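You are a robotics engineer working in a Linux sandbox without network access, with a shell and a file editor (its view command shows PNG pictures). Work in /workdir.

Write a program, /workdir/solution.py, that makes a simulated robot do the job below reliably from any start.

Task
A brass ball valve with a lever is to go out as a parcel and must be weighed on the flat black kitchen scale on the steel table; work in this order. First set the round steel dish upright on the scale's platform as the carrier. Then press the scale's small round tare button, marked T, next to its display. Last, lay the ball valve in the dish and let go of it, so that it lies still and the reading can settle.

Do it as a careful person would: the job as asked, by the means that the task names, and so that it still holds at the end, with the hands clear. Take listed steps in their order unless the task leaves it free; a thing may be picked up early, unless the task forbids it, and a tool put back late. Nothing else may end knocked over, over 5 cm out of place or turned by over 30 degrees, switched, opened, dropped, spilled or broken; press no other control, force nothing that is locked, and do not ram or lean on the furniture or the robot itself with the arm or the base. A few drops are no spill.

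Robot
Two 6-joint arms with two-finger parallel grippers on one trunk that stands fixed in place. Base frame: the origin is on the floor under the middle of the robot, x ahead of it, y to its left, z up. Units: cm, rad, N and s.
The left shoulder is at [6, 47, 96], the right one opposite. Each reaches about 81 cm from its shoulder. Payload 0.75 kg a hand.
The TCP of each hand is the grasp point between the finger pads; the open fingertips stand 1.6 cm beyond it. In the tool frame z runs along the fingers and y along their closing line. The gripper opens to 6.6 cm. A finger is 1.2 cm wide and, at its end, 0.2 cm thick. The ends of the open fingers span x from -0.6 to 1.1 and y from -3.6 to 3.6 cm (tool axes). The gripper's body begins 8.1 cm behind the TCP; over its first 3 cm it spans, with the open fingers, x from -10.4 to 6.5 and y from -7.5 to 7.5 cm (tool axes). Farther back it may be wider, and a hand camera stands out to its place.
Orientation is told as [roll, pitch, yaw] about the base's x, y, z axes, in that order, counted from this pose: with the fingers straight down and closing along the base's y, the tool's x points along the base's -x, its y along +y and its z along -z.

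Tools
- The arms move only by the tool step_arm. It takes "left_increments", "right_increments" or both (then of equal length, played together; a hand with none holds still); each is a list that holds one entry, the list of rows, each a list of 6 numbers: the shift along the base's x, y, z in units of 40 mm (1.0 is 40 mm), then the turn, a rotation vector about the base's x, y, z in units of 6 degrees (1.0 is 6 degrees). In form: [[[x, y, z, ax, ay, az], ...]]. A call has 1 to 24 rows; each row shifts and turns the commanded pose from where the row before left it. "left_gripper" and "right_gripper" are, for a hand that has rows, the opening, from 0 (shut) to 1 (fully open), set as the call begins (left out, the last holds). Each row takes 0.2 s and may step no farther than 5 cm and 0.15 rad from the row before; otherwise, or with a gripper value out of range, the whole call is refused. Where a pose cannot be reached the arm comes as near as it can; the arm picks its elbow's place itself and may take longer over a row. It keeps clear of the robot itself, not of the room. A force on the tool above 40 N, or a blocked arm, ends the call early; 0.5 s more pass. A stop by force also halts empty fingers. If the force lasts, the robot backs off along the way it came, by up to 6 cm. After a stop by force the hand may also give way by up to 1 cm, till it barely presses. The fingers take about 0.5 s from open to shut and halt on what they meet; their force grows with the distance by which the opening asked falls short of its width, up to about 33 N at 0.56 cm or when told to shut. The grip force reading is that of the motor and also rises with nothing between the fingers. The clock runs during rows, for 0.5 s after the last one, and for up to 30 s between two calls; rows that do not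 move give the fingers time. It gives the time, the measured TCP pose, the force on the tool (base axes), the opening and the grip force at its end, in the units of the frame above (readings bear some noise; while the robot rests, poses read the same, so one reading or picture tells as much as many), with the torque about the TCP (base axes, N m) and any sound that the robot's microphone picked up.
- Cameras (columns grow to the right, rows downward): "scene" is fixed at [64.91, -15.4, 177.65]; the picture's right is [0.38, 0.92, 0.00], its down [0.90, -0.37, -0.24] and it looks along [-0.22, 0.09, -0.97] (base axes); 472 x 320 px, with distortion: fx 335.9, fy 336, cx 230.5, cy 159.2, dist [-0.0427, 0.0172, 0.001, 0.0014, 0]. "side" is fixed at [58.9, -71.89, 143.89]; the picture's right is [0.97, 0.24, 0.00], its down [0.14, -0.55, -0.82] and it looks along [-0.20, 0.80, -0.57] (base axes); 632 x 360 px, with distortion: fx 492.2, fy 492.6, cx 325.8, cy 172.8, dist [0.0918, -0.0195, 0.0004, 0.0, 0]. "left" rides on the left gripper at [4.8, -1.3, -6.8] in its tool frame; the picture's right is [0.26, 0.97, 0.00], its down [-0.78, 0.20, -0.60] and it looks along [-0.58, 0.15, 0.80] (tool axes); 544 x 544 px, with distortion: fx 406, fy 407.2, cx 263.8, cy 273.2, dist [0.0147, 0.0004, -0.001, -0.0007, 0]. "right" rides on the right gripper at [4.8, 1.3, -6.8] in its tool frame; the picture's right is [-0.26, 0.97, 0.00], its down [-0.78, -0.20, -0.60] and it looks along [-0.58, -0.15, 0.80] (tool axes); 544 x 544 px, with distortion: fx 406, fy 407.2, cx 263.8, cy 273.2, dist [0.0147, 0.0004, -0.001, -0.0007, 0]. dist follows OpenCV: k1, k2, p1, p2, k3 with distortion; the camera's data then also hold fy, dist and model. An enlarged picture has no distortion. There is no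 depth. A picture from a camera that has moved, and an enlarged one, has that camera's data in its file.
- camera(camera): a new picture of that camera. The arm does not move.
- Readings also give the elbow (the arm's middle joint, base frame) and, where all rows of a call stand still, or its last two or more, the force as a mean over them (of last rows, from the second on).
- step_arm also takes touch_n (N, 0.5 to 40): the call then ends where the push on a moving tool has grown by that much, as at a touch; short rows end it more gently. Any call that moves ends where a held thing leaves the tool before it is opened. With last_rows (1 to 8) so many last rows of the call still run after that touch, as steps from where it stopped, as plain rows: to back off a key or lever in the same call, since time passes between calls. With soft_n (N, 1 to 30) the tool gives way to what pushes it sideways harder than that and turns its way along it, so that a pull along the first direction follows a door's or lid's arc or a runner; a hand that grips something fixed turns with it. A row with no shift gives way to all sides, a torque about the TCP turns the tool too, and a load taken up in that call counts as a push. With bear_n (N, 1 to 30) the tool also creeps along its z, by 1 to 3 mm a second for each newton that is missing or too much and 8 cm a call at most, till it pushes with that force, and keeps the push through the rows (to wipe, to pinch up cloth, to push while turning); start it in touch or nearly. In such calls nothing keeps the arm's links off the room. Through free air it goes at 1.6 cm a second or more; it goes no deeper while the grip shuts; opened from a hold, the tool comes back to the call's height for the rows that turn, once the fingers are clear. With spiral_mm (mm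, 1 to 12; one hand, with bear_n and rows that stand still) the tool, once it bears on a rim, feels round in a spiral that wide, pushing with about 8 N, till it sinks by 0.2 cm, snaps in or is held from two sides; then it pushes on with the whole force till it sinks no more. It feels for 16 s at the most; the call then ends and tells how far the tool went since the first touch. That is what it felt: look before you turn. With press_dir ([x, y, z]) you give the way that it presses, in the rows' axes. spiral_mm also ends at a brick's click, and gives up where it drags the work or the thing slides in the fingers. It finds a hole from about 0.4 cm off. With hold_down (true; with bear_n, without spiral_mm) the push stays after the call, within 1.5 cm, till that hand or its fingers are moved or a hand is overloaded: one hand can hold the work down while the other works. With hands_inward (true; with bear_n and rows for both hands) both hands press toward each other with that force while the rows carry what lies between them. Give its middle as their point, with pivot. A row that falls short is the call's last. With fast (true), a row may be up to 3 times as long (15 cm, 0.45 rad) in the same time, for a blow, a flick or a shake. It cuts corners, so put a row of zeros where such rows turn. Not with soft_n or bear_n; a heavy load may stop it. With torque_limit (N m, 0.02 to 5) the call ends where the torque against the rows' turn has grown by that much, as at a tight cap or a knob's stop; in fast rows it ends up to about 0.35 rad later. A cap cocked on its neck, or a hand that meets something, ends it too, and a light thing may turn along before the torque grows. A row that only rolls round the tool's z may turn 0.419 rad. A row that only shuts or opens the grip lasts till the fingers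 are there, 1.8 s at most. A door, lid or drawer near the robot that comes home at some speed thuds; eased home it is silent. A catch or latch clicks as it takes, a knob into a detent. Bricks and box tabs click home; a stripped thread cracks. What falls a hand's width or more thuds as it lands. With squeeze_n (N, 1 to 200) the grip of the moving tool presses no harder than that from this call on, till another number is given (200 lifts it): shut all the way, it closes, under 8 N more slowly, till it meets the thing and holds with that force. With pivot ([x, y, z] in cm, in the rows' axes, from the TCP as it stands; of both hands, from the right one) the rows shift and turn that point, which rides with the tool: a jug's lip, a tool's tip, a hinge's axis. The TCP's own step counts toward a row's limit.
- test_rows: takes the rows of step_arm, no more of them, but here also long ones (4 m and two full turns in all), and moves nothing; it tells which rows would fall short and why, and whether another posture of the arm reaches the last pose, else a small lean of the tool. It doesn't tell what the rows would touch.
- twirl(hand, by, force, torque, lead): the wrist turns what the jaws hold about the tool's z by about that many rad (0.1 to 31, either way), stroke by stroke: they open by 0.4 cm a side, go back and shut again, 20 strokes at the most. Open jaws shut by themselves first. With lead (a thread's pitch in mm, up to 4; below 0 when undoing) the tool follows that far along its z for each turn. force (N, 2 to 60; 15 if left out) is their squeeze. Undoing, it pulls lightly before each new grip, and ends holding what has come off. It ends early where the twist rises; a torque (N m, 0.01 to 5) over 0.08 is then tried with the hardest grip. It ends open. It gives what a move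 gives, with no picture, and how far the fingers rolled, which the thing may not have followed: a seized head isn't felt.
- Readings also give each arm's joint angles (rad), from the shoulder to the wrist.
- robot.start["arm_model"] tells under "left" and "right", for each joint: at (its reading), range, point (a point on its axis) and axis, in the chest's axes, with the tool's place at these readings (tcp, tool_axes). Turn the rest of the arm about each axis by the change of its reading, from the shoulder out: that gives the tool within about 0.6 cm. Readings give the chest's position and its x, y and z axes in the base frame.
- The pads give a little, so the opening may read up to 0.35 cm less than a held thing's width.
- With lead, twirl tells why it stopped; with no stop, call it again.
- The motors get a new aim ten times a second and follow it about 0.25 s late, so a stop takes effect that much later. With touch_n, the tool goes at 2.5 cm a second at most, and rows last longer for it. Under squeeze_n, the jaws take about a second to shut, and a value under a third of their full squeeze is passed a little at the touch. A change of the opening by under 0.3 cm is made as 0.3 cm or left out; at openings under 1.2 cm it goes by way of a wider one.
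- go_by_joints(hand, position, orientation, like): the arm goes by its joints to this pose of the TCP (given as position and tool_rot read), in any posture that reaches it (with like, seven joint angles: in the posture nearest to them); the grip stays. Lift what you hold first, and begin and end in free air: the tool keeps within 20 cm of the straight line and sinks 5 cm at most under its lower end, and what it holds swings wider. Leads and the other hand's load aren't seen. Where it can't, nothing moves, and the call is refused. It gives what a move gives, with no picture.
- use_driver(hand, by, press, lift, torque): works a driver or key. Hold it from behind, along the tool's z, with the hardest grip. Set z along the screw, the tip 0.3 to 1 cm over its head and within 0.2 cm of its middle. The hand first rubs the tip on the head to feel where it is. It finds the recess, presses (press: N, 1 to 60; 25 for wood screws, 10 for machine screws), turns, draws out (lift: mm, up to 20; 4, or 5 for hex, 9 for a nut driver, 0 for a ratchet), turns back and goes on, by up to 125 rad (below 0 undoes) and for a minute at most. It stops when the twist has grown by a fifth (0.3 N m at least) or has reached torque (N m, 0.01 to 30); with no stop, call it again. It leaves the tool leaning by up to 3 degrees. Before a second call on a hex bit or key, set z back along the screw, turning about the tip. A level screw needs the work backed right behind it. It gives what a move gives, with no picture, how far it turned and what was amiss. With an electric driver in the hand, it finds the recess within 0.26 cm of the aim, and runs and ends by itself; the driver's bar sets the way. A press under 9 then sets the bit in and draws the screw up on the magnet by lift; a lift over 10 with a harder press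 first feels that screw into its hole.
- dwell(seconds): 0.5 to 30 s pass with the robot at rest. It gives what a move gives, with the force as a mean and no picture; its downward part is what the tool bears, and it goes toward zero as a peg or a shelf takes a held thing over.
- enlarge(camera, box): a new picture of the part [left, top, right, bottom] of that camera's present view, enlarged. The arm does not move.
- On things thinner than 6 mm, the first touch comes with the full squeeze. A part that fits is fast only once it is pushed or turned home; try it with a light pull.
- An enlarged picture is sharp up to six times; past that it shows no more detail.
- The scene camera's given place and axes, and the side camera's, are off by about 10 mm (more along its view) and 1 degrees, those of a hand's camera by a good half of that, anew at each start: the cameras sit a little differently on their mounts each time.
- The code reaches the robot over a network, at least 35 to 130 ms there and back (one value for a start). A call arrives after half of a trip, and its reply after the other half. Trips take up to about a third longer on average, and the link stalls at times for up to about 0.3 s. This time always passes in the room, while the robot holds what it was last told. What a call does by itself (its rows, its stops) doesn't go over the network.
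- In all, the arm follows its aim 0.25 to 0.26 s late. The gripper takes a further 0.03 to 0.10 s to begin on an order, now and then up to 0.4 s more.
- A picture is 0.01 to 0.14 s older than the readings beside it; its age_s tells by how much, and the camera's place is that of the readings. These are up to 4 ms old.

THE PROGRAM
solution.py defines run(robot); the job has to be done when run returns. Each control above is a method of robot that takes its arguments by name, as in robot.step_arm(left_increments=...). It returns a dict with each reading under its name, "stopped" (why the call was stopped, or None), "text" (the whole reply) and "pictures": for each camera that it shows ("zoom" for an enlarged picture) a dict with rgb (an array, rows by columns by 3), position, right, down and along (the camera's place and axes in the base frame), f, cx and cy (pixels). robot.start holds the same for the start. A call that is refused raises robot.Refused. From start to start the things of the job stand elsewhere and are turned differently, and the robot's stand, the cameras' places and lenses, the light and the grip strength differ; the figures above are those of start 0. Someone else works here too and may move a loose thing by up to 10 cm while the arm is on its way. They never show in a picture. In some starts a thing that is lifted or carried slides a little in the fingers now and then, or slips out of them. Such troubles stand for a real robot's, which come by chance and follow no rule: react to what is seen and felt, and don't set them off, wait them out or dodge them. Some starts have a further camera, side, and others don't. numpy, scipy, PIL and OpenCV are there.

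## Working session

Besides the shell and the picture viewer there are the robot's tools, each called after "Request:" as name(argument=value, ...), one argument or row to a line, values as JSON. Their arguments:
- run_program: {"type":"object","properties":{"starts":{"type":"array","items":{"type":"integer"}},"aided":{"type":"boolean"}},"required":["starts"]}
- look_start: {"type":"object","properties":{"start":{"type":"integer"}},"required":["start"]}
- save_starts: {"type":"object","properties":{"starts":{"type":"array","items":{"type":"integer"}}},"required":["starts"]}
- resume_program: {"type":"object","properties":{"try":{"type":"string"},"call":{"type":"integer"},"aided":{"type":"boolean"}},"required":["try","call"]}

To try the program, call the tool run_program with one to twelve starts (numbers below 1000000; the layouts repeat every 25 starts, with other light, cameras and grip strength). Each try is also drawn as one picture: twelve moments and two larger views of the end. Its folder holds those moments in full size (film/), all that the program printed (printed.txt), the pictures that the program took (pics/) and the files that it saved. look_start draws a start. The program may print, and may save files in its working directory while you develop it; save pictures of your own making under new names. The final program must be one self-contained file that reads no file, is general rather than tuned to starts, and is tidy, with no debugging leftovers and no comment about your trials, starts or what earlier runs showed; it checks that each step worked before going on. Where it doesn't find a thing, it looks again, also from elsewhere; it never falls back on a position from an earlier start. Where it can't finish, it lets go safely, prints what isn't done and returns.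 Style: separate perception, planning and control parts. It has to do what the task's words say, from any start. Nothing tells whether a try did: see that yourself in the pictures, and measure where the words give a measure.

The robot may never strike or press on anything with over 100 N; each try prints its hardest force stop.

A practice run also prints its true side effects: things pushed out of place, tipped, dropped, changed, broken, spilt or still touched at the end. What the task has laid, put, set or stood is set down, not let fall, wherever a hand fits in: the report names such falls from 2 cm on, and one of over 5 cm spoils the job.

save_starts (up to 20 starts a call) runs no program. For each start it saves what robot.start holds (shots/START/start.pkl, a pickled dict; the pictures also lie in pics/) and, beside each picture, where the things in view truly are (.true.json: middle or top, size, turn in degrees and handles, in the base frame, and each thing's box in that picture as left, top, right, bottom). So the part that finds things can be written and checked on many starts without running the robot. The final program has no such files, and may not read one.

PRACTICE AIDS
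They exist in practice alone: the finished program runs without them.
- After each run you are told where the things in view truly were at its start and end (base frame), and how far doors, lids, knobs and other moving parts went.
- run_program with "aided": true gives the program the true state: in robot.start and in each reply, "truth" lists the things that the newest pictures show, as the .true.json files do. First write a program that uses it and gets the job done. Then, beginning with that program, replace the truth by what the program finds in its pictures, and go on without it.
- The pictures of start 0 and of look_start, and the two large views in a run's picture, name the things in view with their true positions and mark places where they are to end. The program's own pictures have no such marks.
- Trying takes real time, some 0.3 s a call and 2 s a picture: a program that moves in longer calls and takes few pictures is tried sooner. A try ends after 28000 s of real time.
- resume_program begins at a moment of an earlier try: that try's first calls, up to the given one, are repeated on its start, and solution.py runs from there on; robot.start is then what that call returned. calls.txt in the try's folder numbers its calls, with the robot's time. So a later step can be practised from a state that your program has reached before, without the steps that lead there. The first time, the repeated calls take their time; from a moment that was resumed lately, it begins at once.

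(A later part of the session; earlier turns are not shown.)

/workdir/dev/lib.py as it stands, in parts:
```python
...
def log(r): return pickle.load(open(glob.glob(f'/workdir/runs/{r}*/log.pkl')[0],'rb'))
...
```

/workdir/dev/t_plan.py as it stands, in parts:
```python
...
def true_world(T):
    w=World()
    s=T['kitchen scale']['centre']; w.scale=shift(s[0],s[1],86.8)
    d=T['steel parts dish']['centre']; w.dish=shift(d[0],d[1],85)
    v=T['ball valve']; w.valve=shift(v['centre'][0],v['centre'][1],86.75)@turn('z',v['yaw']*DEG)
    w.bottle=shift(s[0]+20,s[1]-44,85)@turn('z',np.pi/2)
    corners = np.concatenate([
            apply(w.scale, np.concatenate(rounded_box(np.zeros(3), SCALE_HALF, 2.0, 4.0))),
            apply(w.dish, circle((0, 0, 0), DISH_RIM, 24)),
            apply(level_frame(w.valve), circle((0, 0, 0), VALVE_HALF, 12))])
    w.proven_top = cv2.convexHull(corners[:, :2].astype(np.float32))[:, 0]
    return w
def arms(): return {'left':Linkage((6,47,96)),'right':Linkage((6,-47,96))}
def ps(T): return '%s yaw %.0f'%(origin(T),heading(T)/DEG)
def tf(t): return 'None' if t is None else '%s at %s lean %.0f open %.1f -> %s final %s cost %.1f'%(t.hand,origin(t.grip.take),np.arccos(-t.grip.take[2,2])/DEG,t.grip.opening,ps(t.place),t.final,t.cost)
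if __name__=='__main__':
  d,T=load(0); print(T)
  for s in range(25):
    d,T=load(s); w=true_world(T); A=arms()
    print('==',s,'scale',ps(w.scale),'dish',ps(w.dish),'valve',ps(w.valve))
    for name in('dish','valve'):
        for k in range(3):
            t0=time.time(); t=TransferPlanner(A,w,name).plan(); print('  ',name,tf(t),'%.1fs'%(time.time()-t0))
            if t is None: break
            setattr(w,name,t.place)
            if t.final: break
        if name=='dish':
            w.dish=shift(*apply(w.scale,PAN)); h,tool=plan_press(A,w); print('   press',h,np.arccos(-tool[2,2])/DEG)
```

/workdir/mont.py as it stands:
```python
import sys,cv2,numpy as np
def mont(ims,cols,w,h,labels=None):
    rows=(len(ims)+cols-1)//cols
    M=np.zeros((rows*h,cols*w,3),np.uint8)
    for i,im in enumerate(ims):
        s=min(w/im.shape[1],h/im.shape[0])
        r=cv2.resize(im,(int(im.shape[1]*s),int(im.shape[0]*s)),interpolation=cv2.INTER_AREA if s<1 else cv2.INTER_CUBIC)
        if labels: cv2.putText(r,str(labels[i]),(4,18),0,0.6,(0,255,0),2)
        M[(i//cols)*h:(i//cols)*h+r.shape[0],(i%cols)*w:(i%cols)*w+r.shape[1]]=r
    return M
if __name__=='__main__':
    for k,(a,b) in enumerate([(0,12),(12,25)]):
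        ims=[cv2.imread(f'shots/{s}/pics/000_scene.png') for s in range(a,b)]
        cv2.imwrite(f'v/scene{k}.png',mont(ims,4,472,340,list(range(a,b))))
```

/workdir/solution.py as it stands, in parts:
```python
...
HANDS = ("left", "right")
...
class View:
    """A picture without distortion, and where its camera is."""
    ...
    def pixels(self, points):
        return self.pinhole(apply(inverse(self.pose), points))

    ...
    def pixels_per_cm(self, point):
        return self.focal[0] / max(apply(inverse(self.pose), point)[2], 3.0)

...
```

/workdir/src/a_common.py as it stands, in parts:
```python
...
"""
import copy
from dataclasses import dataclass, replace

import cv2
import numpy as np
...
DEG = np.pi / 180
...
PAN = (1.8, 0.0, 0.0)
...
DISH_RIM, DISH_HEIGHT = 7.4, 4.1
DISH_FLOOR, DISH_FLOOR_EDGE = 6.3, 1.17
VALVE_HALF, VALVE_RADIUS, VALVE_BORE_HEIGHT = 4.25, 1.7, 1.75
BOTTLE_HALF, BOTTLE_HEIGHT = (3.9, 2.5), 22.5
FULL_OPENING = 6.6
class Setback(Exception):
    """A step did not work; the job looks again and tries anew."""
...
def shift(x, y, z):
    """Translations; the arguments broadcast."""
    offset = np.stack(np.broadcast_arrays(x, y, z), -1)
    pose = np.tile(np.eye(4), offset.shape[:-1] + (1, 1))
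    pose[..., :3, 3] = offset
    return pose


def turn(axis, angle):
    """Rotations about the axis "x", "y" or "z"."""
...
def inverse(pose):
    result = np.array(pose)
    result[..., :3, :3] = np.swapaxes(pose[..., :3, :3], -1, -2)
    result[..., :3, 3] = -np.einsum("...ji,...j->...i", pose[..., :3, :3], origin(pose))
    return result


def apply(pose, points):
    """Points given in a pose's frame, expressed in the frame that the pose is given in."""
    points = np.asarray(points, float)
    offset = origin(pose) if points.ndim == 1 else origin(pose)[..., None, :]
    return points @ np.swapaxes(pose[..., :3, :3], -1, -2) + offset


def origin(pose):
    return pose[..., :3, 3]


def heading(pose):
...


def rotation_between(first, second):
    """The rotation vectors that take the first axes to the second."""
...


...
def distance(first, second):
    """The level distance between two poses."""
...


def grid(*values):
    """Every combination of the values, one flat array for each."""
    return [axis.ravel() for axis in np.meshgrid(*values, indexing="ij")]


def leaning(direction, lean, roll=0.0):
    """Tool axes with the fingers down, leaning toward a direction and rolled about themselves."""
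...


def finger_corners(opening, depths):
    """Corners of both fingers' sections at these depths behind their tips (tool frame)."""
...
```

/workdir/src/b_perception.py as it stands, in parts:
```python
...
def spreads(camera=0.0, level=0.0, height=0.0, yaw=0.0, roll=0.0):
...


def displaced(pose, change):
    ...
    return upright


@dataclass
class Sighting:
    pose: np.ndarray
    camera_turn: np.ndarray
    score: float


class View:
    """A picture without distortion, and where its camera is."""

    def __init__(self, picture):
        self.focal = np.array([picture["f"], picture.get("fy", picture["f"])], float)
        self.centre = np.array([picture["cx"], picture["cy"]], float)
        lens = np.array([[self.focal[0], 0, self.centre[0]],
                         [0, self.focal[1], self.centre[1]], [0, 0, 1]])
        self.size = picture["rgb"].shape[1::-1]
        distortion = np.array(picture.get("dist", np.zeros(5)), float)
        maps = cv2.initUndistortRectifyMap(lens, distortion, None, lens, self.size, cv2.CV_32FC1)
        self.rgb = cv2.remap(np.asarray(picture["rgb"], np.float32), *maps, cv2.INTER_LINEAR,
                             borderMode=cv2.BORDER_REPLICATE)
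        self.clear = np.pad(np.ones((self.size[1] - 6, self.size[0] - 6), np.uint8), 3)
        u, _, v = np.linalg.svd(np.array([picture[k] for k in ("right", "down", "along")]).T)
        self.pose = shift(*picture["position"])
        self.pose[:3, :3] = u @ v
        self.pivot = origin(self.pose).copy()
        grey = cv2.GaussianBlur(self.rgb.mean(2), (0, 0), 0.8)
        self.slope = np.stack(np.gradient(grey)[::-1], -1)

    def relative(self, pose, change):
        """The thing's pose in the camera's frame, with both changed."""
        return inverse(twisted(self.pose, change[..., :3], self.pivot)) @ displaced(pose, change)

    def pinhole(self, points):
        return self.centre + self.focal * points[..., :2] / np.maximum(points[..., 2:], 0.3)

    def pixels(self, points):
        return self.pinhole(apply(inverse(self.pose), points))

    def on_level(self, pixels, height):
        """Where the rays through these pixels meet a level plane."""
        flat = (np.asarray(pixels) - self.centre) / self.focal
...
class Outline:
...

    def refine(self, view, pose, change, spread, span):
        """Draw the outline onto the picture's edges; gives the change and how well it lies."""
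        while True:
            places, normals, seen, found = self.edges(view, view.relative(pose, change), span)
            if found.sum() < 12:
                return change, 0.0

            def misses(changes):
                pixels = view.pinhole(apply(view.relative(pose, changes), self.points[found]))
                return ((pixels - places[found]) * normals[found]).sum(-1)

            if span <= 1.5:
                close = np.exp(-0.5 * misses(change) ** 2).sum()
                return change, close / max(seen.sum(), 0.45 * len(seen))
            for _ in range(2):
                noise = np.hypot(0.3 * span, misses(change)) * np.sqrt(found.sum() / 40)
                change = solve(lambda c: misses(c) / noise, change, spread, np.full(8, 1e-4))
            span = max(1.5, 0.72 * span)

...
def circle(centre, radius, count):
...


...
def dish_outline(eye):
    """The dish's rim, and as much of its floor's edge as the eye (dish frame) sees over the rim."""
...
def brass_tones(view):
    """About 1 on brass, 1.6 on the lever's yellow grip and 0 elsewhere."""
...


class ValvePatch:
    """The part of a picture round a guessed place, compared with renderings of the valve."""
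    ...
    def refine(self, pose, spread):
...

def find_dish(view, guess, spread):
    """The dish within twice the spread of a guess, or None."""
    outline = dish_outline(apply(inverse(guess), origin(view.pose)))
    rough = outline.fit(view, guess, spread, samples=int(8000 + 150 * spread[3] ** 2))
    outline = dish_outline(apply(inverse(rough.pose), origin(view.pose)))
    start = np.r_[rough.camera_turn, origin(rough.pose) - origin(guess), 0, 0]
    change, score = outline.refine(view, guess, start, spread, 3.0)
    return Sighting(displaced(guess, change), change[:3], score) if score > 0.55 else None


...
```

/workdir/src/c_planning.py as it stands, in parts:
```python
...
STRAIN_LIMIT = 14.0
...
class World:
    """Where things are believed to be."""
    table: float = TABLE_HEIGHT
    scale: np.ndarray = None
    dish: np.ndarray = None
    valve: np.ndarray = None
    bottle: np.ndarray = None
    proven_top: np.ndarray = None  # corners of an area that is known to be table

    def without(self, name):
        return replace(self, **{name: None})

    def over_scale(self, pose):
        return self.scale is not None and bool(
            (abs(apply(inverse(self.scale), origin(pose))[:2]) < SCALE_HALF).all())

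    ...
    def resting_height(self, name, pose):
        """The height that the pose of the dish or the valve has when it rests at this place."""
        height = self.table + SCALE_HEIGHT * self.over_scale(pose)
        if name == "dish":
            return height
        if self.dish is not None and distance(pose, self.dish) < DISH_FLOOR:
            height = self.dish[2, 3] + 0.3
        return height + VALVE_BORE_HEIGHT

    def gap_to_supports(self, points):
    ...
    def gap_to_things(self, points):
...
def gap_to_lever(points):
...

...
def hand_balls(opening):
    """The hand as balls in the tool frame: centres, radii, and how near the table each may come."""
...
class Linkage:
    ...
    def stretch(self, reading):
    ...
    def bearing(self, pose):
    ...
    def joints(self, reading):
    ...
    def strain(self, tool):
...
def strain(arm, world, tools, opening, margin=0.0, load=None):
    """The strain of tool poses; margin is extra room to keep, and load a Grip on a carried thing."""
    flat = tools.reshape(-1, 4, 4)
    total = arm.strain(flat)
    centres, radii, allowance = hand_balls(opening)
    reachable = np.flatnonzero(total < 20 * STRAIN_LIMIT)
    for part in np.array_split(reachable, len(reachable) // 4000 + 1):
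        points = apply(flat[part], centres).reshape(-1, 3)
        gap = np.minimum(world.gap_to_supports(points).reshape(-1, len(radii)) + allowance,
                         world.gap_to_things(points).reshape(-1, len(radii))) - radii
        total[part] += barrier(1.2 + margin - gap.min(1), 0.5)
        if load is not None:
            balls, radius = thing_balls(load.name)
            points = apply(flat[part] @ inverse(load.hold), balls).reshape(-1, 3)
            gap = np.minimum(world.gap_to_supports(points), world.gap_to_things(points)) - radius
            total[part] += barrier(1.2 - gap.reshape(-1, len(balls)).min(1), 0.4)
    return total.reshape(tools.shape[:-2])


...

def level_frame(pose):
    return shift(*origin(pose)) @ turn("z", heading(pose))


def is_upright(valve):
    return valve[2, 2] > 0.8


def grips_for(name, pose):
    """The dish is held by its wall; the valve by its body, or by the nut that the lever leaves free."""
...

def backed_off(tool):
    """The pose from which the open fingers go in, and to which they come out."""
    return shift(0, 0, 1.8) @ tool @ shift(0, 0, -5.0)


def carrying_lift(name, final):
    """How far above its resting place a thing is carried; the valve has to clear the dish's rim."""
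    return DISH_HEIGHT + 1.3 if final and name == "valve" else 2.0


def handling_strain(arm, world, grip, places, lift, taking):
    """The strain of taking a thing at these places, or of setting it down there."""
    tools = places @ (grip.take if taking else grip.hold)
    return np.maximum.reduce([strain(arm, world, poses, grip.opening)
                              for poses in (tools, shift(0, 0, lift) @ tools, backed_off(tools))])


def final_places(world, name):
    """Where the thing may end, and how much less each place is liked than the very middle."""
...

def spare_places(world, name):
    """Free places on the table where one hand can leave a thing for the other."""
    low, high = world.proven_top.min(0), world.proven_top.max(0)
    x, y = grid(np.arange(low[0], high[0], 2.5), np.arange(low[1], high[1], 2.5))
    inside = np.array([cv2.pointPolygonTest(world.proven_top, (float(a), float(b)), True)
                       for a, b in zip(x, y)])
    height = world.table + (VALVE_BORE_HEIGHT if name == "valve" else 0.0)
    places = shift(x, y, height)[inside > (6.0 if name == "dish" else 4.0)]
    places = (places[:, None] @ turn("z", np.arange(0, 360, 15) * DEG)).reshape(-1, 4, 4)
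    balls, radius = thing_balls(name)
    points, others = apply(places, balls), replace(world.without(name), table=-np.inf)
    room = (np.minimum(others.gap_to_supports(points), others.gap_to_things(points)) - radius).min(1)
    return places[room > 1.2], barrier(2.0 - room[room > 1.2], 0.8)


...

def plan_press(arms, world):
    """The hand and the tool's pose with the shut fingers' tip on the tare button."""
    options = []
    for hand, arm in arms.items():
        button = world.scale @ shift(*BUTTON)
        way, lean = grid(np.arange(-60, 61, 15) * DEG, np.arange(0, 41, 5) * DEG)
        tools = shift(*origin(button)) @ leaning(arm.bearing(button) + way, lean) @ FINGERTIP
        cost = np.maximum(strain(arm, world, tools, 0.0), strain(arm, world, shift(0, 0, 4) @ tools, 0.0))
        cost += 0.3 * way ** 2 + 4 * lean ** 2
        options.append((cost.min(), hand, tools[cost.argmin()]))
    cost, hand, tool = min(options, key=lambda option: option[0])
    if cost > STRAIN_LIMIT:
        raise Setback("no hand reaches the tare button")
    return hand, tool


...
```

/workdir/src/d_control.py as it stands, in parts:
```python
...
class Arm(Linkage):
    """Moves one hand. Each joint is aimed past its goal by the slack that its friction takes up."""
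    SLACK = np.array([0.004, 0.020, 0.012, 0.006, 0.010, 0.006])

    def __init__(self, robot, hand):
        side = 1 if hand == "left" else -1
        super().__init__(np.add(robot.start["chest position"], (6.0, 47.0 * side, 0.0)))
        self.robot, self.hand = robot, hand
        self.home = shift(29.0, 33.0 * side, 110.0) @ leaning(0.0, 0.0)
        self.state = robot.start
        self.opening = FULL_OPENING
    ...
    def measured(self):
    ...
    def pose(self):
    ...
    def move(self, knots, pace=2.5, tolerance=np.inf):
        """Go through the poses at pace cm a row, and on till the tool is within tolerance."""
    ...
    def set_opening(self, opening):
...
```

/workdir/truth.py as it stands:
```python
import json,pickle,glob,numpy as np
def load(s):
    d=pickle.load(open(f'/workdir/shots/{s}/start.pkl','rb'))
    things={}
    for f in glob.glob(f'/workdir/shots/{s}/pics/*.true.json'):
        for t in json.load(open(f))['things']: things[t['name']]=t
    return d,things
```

```bash
cd /workdir && python - <<'EOF'
import re
def sub(path, old, new, count=1):
    s=open(path).read()
    assert s.count(old)>=1, (path, old)
    open(path,'w').write(s.replace(old,new) if count==0 else s.replace(old,new,count))
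A='src/a_common.py'; B='src/b_perception.py'; C='src/c_planning.py'
sub(A,'DISH_FLOOR, DISH_FLOOR_EDGE = 6.3, 1.17','DISH_FLOOR, DISH_FLOOR_HEIGHT = 6.3, 1.25')
sub(B,'DISH_FLOOR_EDGE','DISH_FLOOR_HEIGHT',0)
sub(B,'''    def refine(self, view, pose, change, spread, span):
        """Draw the outline onto the picture's edges; gives the change and how well it lies."""''','''    def refine(self, view, pose, change, spread, span, least=0.45):
        """Draw the outline onto the picture's edges; gives the change and how well it lies.

        The score suffers where less than the share least of the outline is in view.
        """''')
sub(B,'max(seen.sum(), 0.45 * len(seen))','max(seen.sum(), least * len(seen))')
sub(B,'''def find_dish(view''','''def follow_valve(view, last):
    """The valve's pose close to its last one, or None if it isn't there."""
    free = spreads(0.3 * DEG, 0.8, 0.4, 10 * DEG, 0.0 if is_upright(last) else 10 * DEG)
    fit = ValvePatch(view, brass_tones(view), origin(last)).refine(last, free)
    return fit if fit.score > 0.0 else None


def follow_dish(view, last):
    """The dish's pose close to its last one, or None if it isn't there."""
    outline = dish_outline(apply(inverse(last), origin(view.pose)))
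    change, score = outline.refine(view, last, np.zeros(8), spreads(0.3 * DEG, 0.5, 0.3), 20.0, 0.15)
    return Sighting(displaced(last, change), change[:3], score) if score >= 0.0 else None


def find_dish(view''')
sub(A,'''def grid(*values):''','''def level_frame(pose):
    return shift(*origin(pose)) @ turn("z", heading(pose))


def is_upright(pose):
    return pose[2, 2] > 0.8


def grid(*values):''')
sub(C,'''def level_frame(pose):
    return shift(*origin(pose)) @ turn("z", heading(pose))


def is_upright(valve):
    return valve[2, 2] > 0.8


''','')
sub(C,'height = self.dish[2, 3] + 0.3','height = self.dish[2, 3] + DISH_FLOOR_HEIGHT')
sub(C,'return DISH_HEIGHT + 1.3 if final and name == "valve" else 2.0','return DISH_HEIGHT - DISH_FLOOR_HEIGHT + 1.6 if final and name == "valve" else 2.2')
s=open(C).read()
i=s.index('@dataclass\nclass Grip'); j=s.index('def backed_off')
s=s[:i]+'''@dataclass
class Grip:
    """A way to hold a thing; the tool's poses are given in the thing's level frame."""
    name: str
    take: np.ndarray  # as the fingers shut
    lift: np.ndarray  # as the thing leaves its support
    hold: np.ndarray  # when the thing, sagging a little or lined up by the pads, hangs level
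    opening: float  # on the way in and out
    width: tuple  # the least and most that the shut fingers may read
    doubt: float  # how much less it is liked than the best of grips


def dish_grips():
    """Grips on the dish's wall."""
    grips = []
    for angle, roll in zip(*grid(np.arange(0, 360, 15) * DEG, (-np.pi / 2, np.pi / 2))):
        take, hold = (turn("z", angle) @ shift(-7.0, 0, 3.35) @ leaning(0, lean * DEG, roll)
                      @ shift(-0.35, 0, 0) for lean in (15, 19))
        grips.append(Grip("dish", take, hold, hold, 4.2, (0.08, 0.9), 0.0))
    return grips


def valve_grips(valve, plain=False):
    """Grips across the valve's body or a nut that keep off its lever.

    Unless plain, some are narrow, and some askew: their pads line the valve up as they shut.
    """
    places = [(-2.95, 1.5), *([(0.0, 0.0), (2.95, 2.5)] if is_upright(valve) else [])]
    styles = [(FULL_OPENING, 0)]
    if not plain:
        styles += [(5.0, 0), *((FULL_OPENING, askew) for askew in (-20, -10, 10, 20))]
    into_valve, grips = inverse(valve) @ level_frame(valve), []
    for (place, doubt), (opening, askew) in itertools.product(places, styles):
        width = 2 * (VALVE_FLAT if place else VALVE_RADIUS)
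        fingers = finger_corners(width + 0.2, np.arange(6.0)).reshape(-1, 3)
        for way, lean in zip(*grid((0, np.pi), np.arange(0, 58, 7) * DEG)):
            take, hold = (shift(place, 0, 0) @ leaning(way + angle, lean) @ shift(-0.25, 0, -0.6)
                          for angle in (askew * DEG, 0.0))
            if gap_to_lever(apply(into_valve @ np.stack([take, hold]), fingers)).min() > 0.3:
                extra = lean ** 2 + 0.5 * (FULL_OPENING - opening) + (askew / 13) ** 2
                grips.append(Grip("valve", take, take, hold, opening, (2.1, 3.8), doubt + extra))
    return grips


def grips_for(name, pose, plain=False):
    return dish_grips() if name == "dish" else valve_grips(pose, plain)


'''+s[j:]
s=s.replace('''    return np.maximum.reduce([strain(arm, world, poses, grip.opening)
                              for poses in (tools, shift(0, 0, lift) @ tools, backed_off(tools))])''','''    poses = np.stack([tools, shift(0, 0, lift) @ tools, backed_off(tools)])
    return strain(arm, world, poses, grip.opening).max(0)''')
i=s.index('def spare_places'); j=s.index('    places = (places[:, None] @ turn')
s=s[:i]+'''def spare_places(world, name):
    """Free places on the table where one hand can leave a thing for the other."""
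    inset, height = (6.0, 0.0) if name == "dish" else (4.0, VALVE_BORE_HEIGHT)
    low, high = world.proven_top
    x, y = grid(*(np.arange(a + inset, b - inset, 2.0) for a, b in zip(low, high)))
    places = shift(x, y, world.table + height)
'''+s[j:]
s=s.replace('proven_top: np.ndarray = None  # corners of an area that is known to be table','proven_top: tuple = None  # the least and greatest x and y that are known to be table')
i=s.index('@dataclass\nclass Transfer'); j=s.index('def plan_press')
s=s[:i]+'''@dataclass
class Transfer:
    hand: str
    grip: Grip
    place: np.ndarray
    final: bool
    cost: float


class TransferPlanner:
    """Chooses hand, grip and place that bring a thing to its goal, or where another hand can.

    With aside, the thing is only put out of the way.
    """
    RELAY_COST = 5.0

    def __init__(self, arms, world, name, aside=False):
        self.arms, self.world, self.name, self.aside = arms, world.without(name), name, aside
        self.pose = getattr(world, name)
        self.finals, self.final_doubt = final_places(world, name)
        self.spares, self.spare_doubt = spare_places(world, name)

    def costs(self, hand, grip, places, final=False, taking=False):
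        lift = carrying_lift(self.name, final)
        cost = handling_strain(self.arms[hand], self.world, grip, places, lift, taking)
        return np.where(cost < STRAIN_LIMIT, cost, np.inf)

    def swing(self, places):
        angle = (heading(places) - heading(self.pose) + np.pi) % (2 * np.pi) - np.pi
        return 0.2 * abs(angle) + 0.02 * distance(self.pose, places)

    def finish(self, hand, grip):
        cost = self.costs(hand, grip, self.finals, final=True)
        cost += self.final_doubt + self.swing(self.finals)
        return Transfer(hand, grip, self.finals[cost.argmin()], True, cost.min())

    @functools.cached_property
    def onward(self):
        """For each spare place, the least cost of going on from there to the goal."""
        onward = np.full(len(self.spares), 2 * STRAIN_LIMIT if self.aside else np.inf)
        for hand, grip in itertools.product(self.arms, grips_for(self.name, self.pose, plain=True)):
            rest = grip.doubt + self.finish(hand, grip).cost
            better = onward > rest
            onward[better] = np.minimum(
                onward[better], rest + self.costs(hand, grip, self.spares[better], taking=True))
        return onward

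    def set_down(self, hand, grip):
        """The best place for the thing once it is held in this way."""
        best = self.finish(hand, grip)
        if self.aside:
            best.cost = np.inf
        if best.cost > self.RELAY_COST:
            rest = self.RELAY_COST + self.onward + self.spare_doubt + self.swing(self.spares)
            useful = np.flatnonzero(rest < best.cost)
            cost = rest[useful] + self.costs(hand, grip, self.spares[useful])
            if cost.min(initial=np.inf) < best.cost:
                best = Transfer(hand, grip, self.spares[useful[cost.argmin()]], False, cost.min())
        return best

    def plan(self, favourite=None):
        """The best transfer from where the thing is, or None; its cost is that of the taking."""
        takes = [(grip.doubt + float(self.costs(hand, grip, level_frame(self.pose), taking=True)),
                  hand, grip) for hand in self.arms for grip in grips_for(self.name, self.pose)]
        best, least = None, np.inf
        for cost, hand, grip in sorted(takes, key=lambda take: take[0]):
            if cost - 1.5 >= least:
                break
            transfer = self.set_down(hand, grip)
            total = cost + transfer.cost - 1.5 * (hand == favourite)
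            if total < least:
                best, least = replace(transfer, cost=cost), total
        return best


FINGERTIP = shift(-0.47, 0, -1.567)  # the tool's pose, seen from the tip of the shut fingers


@dataclass
class Spin:
    """A push of the shut fingers on a nut, which swings the valve round on its foot."""
    hand: str
    path: np.ndarray  # tool poses in the valve's level frame; the first is clear of the nut
    cost: float  # of the push and of taking the valve afterward


def plan_spin(arms, world):
    """The push that best turns the valve to where a hand can take it, or None."""
    frame, others = level_frame(world.valve), world.without("valve")
    angles = np.arange(-180, 180, 10) * DEG
    takes = np.min([grip.doubt + handling_strain(arm, others, grip, frame @ turn("z", angles), 2, True)
                    for arm in arms.values() for grip in valve_grips(world.valve)], 0)
    takes = (np.roll(takes, 1) + 2 * takes + np.roll(takes, -1)) / 4
    apart = abs((angles[:, None] - angles + np.pi) % (2 * np.pi) - np.pi)
    outlook = (takes + (apart > 0) * (6 + 6 * apart)).min(1)

    nut, arc, way, lean = grid((-3.2, -2.6, 2.6, 3.2), angles[(abs(angles) > 0.3) & (abs(angles) < 1.6)],
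                               np.array([-25, 0, 25]) * DEG, np.arange(24, 60, 5) * DEG)
    shares = np.r_[0, np.linspace(0, 1, 6)]
    turned = frame @ turn("z", np.outer(arc, shares))
    side = -np.sign(arc * nut)[:, None]
    tips = origin(turned @ shift(nut[:, None], side * (VALVE_FLAT + np.r_[2.0, [0.3] * 6]), -0.2))
    fingers = finger_corners(0.0, np.arange(6.0)).reshape(-1, 3)
    spins = []
    for hand, arm in arms.items():
        direction = arm.bearing(frame) + way
        tools = shift(*np.moveaxis(tips, -1, 0)) @ leaning(direction, lean)[:, None] @ FINGERTIP
        entry = np.stack([tools[:, 0], backed_off(tools[:, 0])], 1)
        cost = np.maximum(strain(arm, world, entry, 0.0).max(1), strain(arm, others, tools, 0.0).max(1))
        ahead = side * np.sin(heading(turned) - direction[:, None])
        lever = gap_to_lever(apply(inverse(turned @ inverse(frame) @ world.valve) @ tools, fingers))
        cost[(cost > STRAIN_LIMIT) | (ahead.min(1) < 0.1) | (lever.min((1, 2)) < 0.4)] = np.inf
        cost += np.interp(arc, angles, outlook) + 0.5 * abs(arc) + 3.2 - abs(nut) + way ** 2
        spins.append(Spin(hand, inverse(frame) @ tools[cost.argmin()], cost.min()))
    return min((spin for spin in spins if np.isfinite(spin.cost)), key=lambda s: s.cost, default=None)


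def plan_handling(arms, world, name, aside=False, favourite=None):
    """The Transfer to make next, or a Spin where the valve lies too awkwardly for one."""
    transfer = TransferPlanner(arms, world, name, aside).plan(favourite)
    if name == "valve" and (not transfer or transfer.cost > 6.0):
        spin = plan_spin(arms, world)
        if spin and (not transfer or spin.cost + 1.0 < transfer.cost):
            return spin
    if not transfer:
        raise Setback(f"no hand can take the {name} where it is")
    return transfer


'''+s[j:]
open(C,'w').write(s)
sub(A,'import copy\n','import copy\nimport functools\nimport itertools\n')
sub(A,'VALVE_HALF, VALVE_RADIUS, VALVE_BORE_HEIGHT = 4.25, 1.7, 1.75','VALVE_HALF, VALVE_RADIUS, VALVE_FLAT, VALVE_BORE_HEIGHT = 4.25, 1.7, 1.32, 1.75')
sub(C,'''    for part in np.array_split(reachable, len(reachable) // 4000 + 1):''','''    for part in (reachable[first:first + 4000] for first in range(0, len(reachable), 4000)):''')
s=open('dev/t_plan.py').read()
s=s.replace("w.proven_top = cv2.convexHull(corners[:, :2].astype(np.float32))[:, 0]","w.proven_top = corners[:,:2].min(0),corners[:,:2].max(0)")
s=s[:s.index("def tf(")]+'''def tf(t):
    if isinstance(t,Spin): return 'SPIN %s from %s to %s lean %.0f cost %.1f'%(t.hand,origin(t.path[1]@inverse(FINGERTIP)),origin(t.path[-1]@inverse(FINGERTIP)),np.arccos(-t.path[0][2,2])/DEG,t.cost)
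    g=t.grip
    return '%s at %s lean %.0f askew %.0f open %.1f -> %s final %s cost %.1f'%(t.hand,origin(g.take),np.arccos(-g.take[2,2])/DEG,rotation_between(g.hold,g.take)[2]/DEG,g.opening,ps(t.place),t.final,t.cost)
def spun(w,t):
    a,b=(origin(p@inverse(FINGERTIP)) for p in (t.path[1],t.path[-1])); ang=np.arctan2(np.cross(a,b)[2],a[:2]@b[:2])
    return level_frame(w.valve)@turn('z',ang)@inverse(level_frame(w.valve))@w.valve
def simulate(w,A,say=print,names=('dish','valve')):
    for name in names:
        for k in range(6):
            t0=time.time()
            try: t=plan_handling(A,w,name)
            except Setback as e: say('   FAIL',e); return False
            say('  ',name,tf(t),'%.1fs'%(time.time()-t0))
            if isinstance(t,Spin): w.valve=spun(w,t); continue
            setattr(w,name,t.place@inverse(level_frame(getattr(w,name)))@getattr(w,name))
            if t.final: break
        else: say('   LOOP'); return False
    return True
if __name__=='__main__':
  for s in map(int,sys.argv[1:]):
    d,T=load(s); w=true_world(T); A=arms()
    print('==',s,'scale',ps(w.scale),'dish',ps(w.dish),'valve',ps(w.valve))
    simulate(w,A)
'''
open('dev/t_plan.py','w').write(s)
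EOF
timeout 560 python dev/t_plan.py 3 7 9 11 13 15 18 21 22 23 24
```

```text
== 3 scale [57.   8.  86.8] yaw 0 dish [ 41.3 -21.8  85. ] yaw 0 valve [ 75.   -17.4   86.75] yaw 46
   dish right at [ 5.2  -4.7   3.35] lean 15 askew -0 open 4.2 -> [ 39.9 -11.2  85. ] yaw 0 final False cost 0.0 1.5s
   dish left at [-3.2   6.24  3.35] lean 15 askew 0 open 4.2 -> [58.8  8.  86.8] yaw 0 final True cost 0.1 1.1s
   valve right at [-3.23  0.05  0.58] lean 49 askew -10 open 6.6 -> [39.9  -7.2  86.75] yaw 105 final False cost 3.3 2.6s
   valve left at [ 0.06 -0.    0.65] lean 28 askew 0 open 6.6 -> [58.8  8.  89.8] yaw 140 final True cost 0.4 21.3s
== 7 scale [52.   8.9 86.8] yaw 0 dish [ 43.7 -15.1  85. ] yaw 0 valve [67.8  -7.7  86.75] yaw 125
   dish right at [ 3.8  -5.89  3.35] lean 15 askew 0 open 4.2 -> [ 42.3 -10.5  85. ] yaw 0 final False cost 0.0 0.7s
   dish left at [-3.2   6.24  3.35] lean 15 askew 0 open 4.2 -> [53.8  8.9 86.8] yaw 0 final True cost 0.2 0.8s
   valve SPIN right from [-2.6   1.62 -0.2 ] to [-2.7  -1.44 -0.2 ] lean 49 cost 6.8 1.4s
   valve right at [ 0.36 -0.    0.54] lean 56 askew 0 open 5.0 -> [53.8  8.9 89.8] yaw -150 final True cost 4.7 2.0s
== 9 scale [52.   8.  86.8] yaw 0 dish [ 49.  -17.3  85. ] yaw 0 valve [ 71.2  -18.6   86.75] yaw -136
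   dish right at [ 2.15 -6.67  3.35] lean 15 askew -0 open 4.2 -> [47.  -8.7 85. ] yaw -15 final False cost 0.0 0.5s
   dish left at [-5.2   4.7   3.35] lean 15 askew -0 open 4.2 -> [53.8  8.  86.8] yaw -10 final True cost 1.2 0.5s
   valve right at [ 0.29 -0.    0.58] lean 49 askew 0 open 5.0 -> [53.8  8.  89.8] yaw -130 final True cost 1.8 2.6s
== 11 scale [63.   8.  86.8] yaw 0 dish [ 42.5 -14.9  85. ] yaw 0 valve [ 60.3  -15.5   86.75] yaw 102
   dish right at [ 3.8  -5.89  3.35] lean 15 askew 0 open 4.2 -> [41.1 -8.3 85. ] yaw 0 final False cost 0.0 1.4s
   dish left at [-5.2   4.7   3.35] lean 15 askew -0 open 4.2 -> [64.8  8.  86.8] yaw 10 final True cost 0.1 1.2s
   valve right at [-0.28  0.05  0.58] lean 49 askew -10 open 6.6 -> [45.1  -8.3  86.75] yaw 105 final False cost 1.7 3.3s
   valve left at [ 0.22 -0.    0.61] lean 42 askew 0 open 5.0 -> [64.8  8.  89.8] yaw 140 final True cost 1.5 11.7s
== 13 scale [58.1  8.  86.8] yaw 0 dish [ 48.1 -18.5  85. ] yaw 0 valve [ 75.3  -17.5   86.75] yaw 83
   dish right at [ 2.15 -6.67  3.35] lean 15 askew -0 open 4.2 -> [46.7 -7.9 85. ] yaw -15 final False cost 0.0 0.6s
   dish left at [-5.89  3.8   3.35] lean 15 askew -0 open 4.2 -> [59.9  8.  86.8] yaw -10 final True cost 0.4 0.6s
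   valve SPIN right from [ 2.6   1.62 -0.2 ] to [ 3.    0.63 -0.2 ] lean 54 cost 11.9 1.3s
   valve right at [-3.29  0.12  0.54] lean 56 askew -20 open 6.6 -> [44.7  -7.9  86.75] yaw 120 final False cost 6.7 2.2s
   valve left at [ 0.14 -0.    0.63] lean 35 askew 0 open 6.6 -> [59.9  8.  89.8] yaw 130 final True cost 0.6 10.8s
== 15 scale [52.  16.  86.8] yaw 0 dish [ 40.9 -13.1  85. ] yaw 0 valve [ 74.1  -15.7   86.75] yaw 42
   dish left at [-3.2   6.24  3.35] lean 15 askew 0 open 4.2 -> [53.8 16.  86.8] yaw 0 final True cost 1.8 2.1s
   valve SPIN right from [-3.2   1.62 -0.2 ] to [-3.56  0.43 -0.2 ] lean 54 cost 15.2 1.2s
   valve SPIN right from [-3.2   1.62 -0.2 ] to [-3.56  0.43 -0.2 ] lean 54 cost 17.3 1.2s
   valve SPIN right from [-3.2   1.62 -0.2 ] to [-3.   -1.96 -0.2 ] lean 59 cost 18.1 1.7s
   valve SPIN right from [ 3.2   1.62 -0.2 ] to [ 3.56  0.43 -0.2 ] lean 54 cost 18.2 1.9s
   valve SPIN right from [-3.2   1.62 -0.2 ] to [-3.56  0.43 -0.2 ] lean 59 cost 17.8 1.6s
   valve SPIN right from [ 3.2   1.62 -0.2 ] to [ 3.56  0.43 -0.2 ] lean 54 cost 18.2 1.5s
   LOOP
== 18 scale [52.  28.6 86.8] yaw 0 dish [39.8 -4.8 85. ] yaw 0 valve [62.6  -5.3  86.75] yaw 162
   dish left at [0.35 7.   3.35] lean 15 askew -0 open 4.2 -> [53.8 28.6 86.8] yaw 0 final True cost 0.0 2.8s
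   valve right at [0.27 0.1  0.58] lean 49 askew 20 open 6.6 -> [38.4   3.8  86.75] yaw 180 final False cost 4.2 4.4s
   valve left at [-0.25  0.    0.6 ] lean 0 askew 0 open 6.6 -> [53.8 28.6 89.8] yaw 180 final True cost 0.1 5.9s
== 21 scale [52.   7.4 86.8] yaw 0 dish [ 40.6 -18.4  85. ] yaw 0 valve [66.2  -8.5  86.75] yaw -12
   dish right at [ 5.2  -4.7   3.35] lean 15 askew -0 open 4.2 -> [ 39.2 -11.8  85. ] yaw 0 final False cost 0.0 1.1s
   dish left at [-3.2   6.24  3.35] lean 15 askew 0 open 4.2 -> [53.8  7.4 86.8] yaw 0 final True cost 0.1 1.0s
   valve right at [-0.27 -0.1   0.58] lean 49 askew 20 open 6.6 -> [37.2  -5.8  86.75] yaw -30 final False cost 3.7 2.1s
   valve left at [0.02 0.   0.65] lean 21 askew 0 open 6.6 -> [53.8  7.4 89.8] yaw -30 final True cost 0.3 11.7s
== 22 scale [59.8  8.  86.8] yaw 0 dish [ 39.7 -17.1  85. ] yaw 0 valve [ 68.3  -10.3   86.75] yaw 0
   dish right at [ 5.2  -4.7   3.35] lean 15 askew -0 open 4.2 -> [ 38.3 -10.5  85. ] yaw 0 final False cost 0.0 2.2s
   dish left at [-5.2   4.7   3.35] lean 15 askew -0 open 4.2 -> [61.6  8.  86.8] yaw 0 final True cost 0.1 1.7s
   valve right at [-0.28 -0.05  0.58] lean 49 askew 10 open 6.6 -> [44.3  -6.5  86.75] yaw -30 final False cost 2.2 4.0s
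   valve left at [-0.14  0.    0.63] lean 35 askew 0 open 6.6 -> [61.6  8.  89.8] yaw -30 final True cost 0.6 15.2s
== 23 scale [57.4 18.  86.8] yaw 0 dish [ 44.4 -14.6  85. ] yaw 0 valve [65.4   3.3  86.75] yaw -120
   dish right at [ 2.15 -6.67  3.35] lean 15 askew -0 open 4.2 -> [43. -8. 85.] yaw 0 final False cost 0.0 2.0s
   dish left at [-3.2   6.24  3.35] lean 15 askew 0 open 4.2 -> [59.2 18.  86.8] yaw 0 final True cost 0.1 1.7s
   valve right at [ 3.3  -0.06  0.54] lean 56 askew -10 open 6.6 -> [45.    0.   86.75] yaw -75 final False cost 6.9 2.9s
   valve left at [0.02 0.   0.65] lean 21 askew 0 open 6.6 -> [59.2 18.  89.8] yaw -60 final True cost 0.3 3.6s
== 24 scale [52.   2.5 86.8] yaw 0 dish [ 45.6 -23.8  85. ] yaw 0 valve [ 71.8  -30.9   86.75] yaw -52
   dish right at [-4.7  -5.2   3.35] lean 15 askew -0 open 4.2 -> [53.8  2.5 86.8] yaw 0 final True cost 0.1 0.2s
   valve right at [-0.27 -0.1   0.58] lean 49 askew 20 open 6.6 -> [54.21  1.37 89.8 ] yaw 20 final True cost 3.9 2.6s
```

```bash
cd /workdir && cat > dev/t2.py <<'EOF'
exec(open('/workdir/dev/t_plan.py').read().split("if __name__")[0])
d,T=load(15); w=true_world(T); A=arms(); w.dish=shift(*apply(w.scale,PAN))
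print(origin(w.bottle),[ (k,t.get('centre')) for k,t in T.items()])
P=TransferPlanner(A,w,'valve'); fr=level_frame(w.valve)
R=[]
for g in valve_grips(w.valve):
    t=fr@g.take; a=A['right']
    c,r,al=hand_balls(g.opening); pts=apply(t,c); gt=P.world.gap_to_things(pts)-r; gs=P.world.gap_to_supports(pts)+al-r
    R.append((float(handling_strain(a,P.world,g,fr,2.2,True)),origin(g.take),np.arccos(-g.take[2,2])/DEG,rotation_between(g.hold,g.take)[2]/DEG,g.opening,a.stretch(t),a.joints(t),gt.min(),c[gt.argmin()],gs.min(),a.strain(np.stack([t,backed_off(t),shift(0,0,2.2)@t]))))
for r in sorted(R,key=lambda r:r[0])[:8]: print(*[np.round(x,2) for x in r])
EOF
python dev/t2.py
```

```text
[ 72. -28.  85.] [('steel parts dish', [40.9, -13.1, 87.1]), ('kitchen scale pan', None), ('kitchen scale tare button', [43.4, 10.5, 86.9]), ('ball valve', [74.1, -15.7, 87.2]), ('kitchen scale', [52.0, 16.0, 85.9]), ('stirring rod', [50.0, -41.5, 85.3])]
15.26 [-3.22  0.1   0.58] 49.0 -20.0 6.6 56.96 [ 0.43  0.42  0.7  -0.08  0.44  0.1 ] -0.15 [-1.5 -6.4 -9.2] 2.07 [0.33 0.4  0.22]
21.44 [-3.29  0.12  0.54] 56.0 -20.0 6.6 55.29 [ 0.43  0.46  0.84 -0.18  0.22  0.2 ] 0.41 [-1.75 -5.59 -3.43] 0.98 [11.02 20.9   5.22]
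36.42 [-0.34  0.12  0.54] 56.0 -20.0 6.6 58.11 [ 0.44  0.33  0.57 -0.15  0.35  0.17] -0.57 [-1.5 -6.4 -9.2] 0.98 [1.65 4.6  1.13]
51.75 [2.61 0.12 0.54] 56.0 -20.0 6.6 60.94 [ 0.46  0.06  0.04 -0.11  0.62  0.13] 0.23 [ 1.5 -6.4 -9.2] 0.98 [36.76  0.78 44.77]
59.98 [-0.27  0.1   0.58] 49.0 -20.0 6.6 59.77 [ 0.44  0.24  0.33 -0.08  0.63  0.1 ] -0.77 [-1.5 -6.4 -9.2] 2.07 [6.1  0.12 8.33]
73.91 [-3.15  0.07  0.61] 42.0 -20.0 6.6 58.9 [ 0.43  0.34  0.47 -0.04  0.7   0.07] -0.93 [-1.5 -6.4 -9.2] 2.05 [1.58 0.04 2.4 ]
76.38 [-3.3   0.06  0.54] 56.0 -10.0 6.6 55.49 [ 0.38  0.45  0.83  0.59  0.27 -0.68] -0.94 [-1.5 -6.4 -9.2] 0.98 [4.28 6.33 2.25]
151.55 [2.6  0.06 0.54] 56.0 -10.0 6.6 61.05 [ 0.41  0.06  0.04  0.21  0.63 -0.25] -0.92 [ 1.5 -6.4 -9.2] 0.98 [43.49  0.57 52.97]
```

```bash
cd /workdir && cat > dev/e5.py <<'EOF'


import pickle
def run(robot):
    arms={h:Arm(robot,h) for h in HANDS}; L=[]
    arms['left'].move([arms['left'].home])
    a=arms['right']
    for pose,op in [(shift(45,-20,105)@leaning(10*DEG,0),6.6),(None,0.0),(shift(45,-20,105)@leaning(-70*DEG,0),0.0),(None,6.6),(shift(62,-15,100)@leaning(25*DEG,55*DEG),6.6),(None,0.0)]:
        if pose is not None: a.move([pose],tolerance=.5)
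        a.set_opening(op)
        for cam in ('scene','side'):
            if cam not in robot.start['pictures']: continue
            v=View(robot.start['pictures'][cam]); c=apply(a.pose(),(0,0,-8)); u=v.pixels(c); h=13*v.pixels_per_cm(c); W,H=v.size
            box=[int(max(0,u[0]-h*W/H)),int(max(0,u[1]-h)),int(min(W,u[0]+h*W/H)),int(min(H,u[1]+h))]
            L.append((a.measured(),a.width(),robot.enlarge(camera=cam,box=box)['pictures']['zoom']))
    pickle.dump(L,open('log.pkl','wb'))
EOF
sed -i 's/SLACK = np.array(\[0.004, 0.020, 0.012, 0.006, 0.010, 0.006\])/SLACK = np.array([0.002, 0.019, 0.007, 0.002, 0.004, 0.002])/' src/d_control.py
cat src/[a-d]*.py dev/e5.py > solution.py
```

```text
(no output)
```

Request:
run_program(
  starts=[1],
  aided=true,
)

```text
start 1: the program ran to its end; ended at 23 s after 21 calls; force stops 0; side effects: none; picture: runs/008_start1/film.png
truly, at the start (base frame, cm): steel parts dish middle [40.8, -11.1, 87.1], turned 55.0 degrees; kitchen scale pan top [53.8, 13.4, 86.8], turned -90.0 degrees; kitchen scale tare button middle [43.4, 7.9, 86.9], slid to -0.0 (shut 0.0, open 0.2); ball valve middle [65.5, -14.4, 87.2], turned 15.0 degrees; kitchen scale middle [52.0, 13.4, 85.9], turned -90.0 degrees; ball valve lever middle [66.9, -14.0, 89.8], turned to 0.0 degrees (shut 90.0, open 0.0); stirring rod middle [50.0, -46.5, 85.3], turned 4.0 degrees; washing-up liquid middle [72.0, -30.6, 96.2], turned -90.0 degrees
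truly, at the end (base frame, cm): steel parts dish middle [40.8, -11.1, 87.1], turned 55.0 degrees; kitchen scale pan top [53.8, 13.4, 86.8], turned -90.0 degrees; kitchen scale tare button middle [43.4, 7.9, 86.9], slid to -0.0 (shut 0.0, open 0.2); ball valve middle [65.5, -14.4, 87.2], turned 15.0 degrees; ball valve lever middle [66.9, -14.0, 89.8], turned to 0.0 degrees (shut 90.0, open 0.0); washing-up liquid middle [72.0, -30.6, 96.2], turned -90.0 degrees; kitchen scale middle [52.0, 13.4, 85.9], turned -90.0 degrees; stirring rod middle [50.0, -46.5, 85.3], turned 4.0 degrees; measuring jug middle [76.5, -55.0, 92.2], turned 0.0 degrees
truly, parts that move: kitchen scale tare button slides from 0 (shut) to 2 (open) mm: -0 at the start, -0 to -0 on the way, -0 at the end; ball valve lever turns from 90 (shut) to 0 (open) degrees: 0 at the start, 0 to 0 on the way, 0 at the end
```

```bash
cd /workdir && cat > dev/t3.py <<'EOF'
exec(open('/workdir/dev/lib.py').read())
L=log('008'); ims=[]
for T,w,p in L:
    v=View(p); im=(255*(v.rgb[...,::-1]/255)**.55).astype(np.uint8).copy(); z=1
    c,r,al=hand_balls(w)
    for P,rr in zip(apply(T,c),r):
        u=v.pixels(P); cv2.circle(im,tuple(u.astype(int).tolist()),max(1,int(rr*v.pixels_per_cm(P))),(0,255,0),1,cv2.LINE_AA)
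    ims.append(im)
print(len(ims),ims[0].shape)
cv2.imwrite('v/p.png',mont(ims,3,560,380))
EOF
python dev/t3.py
```

```text
12 (319, 472, 3)
```

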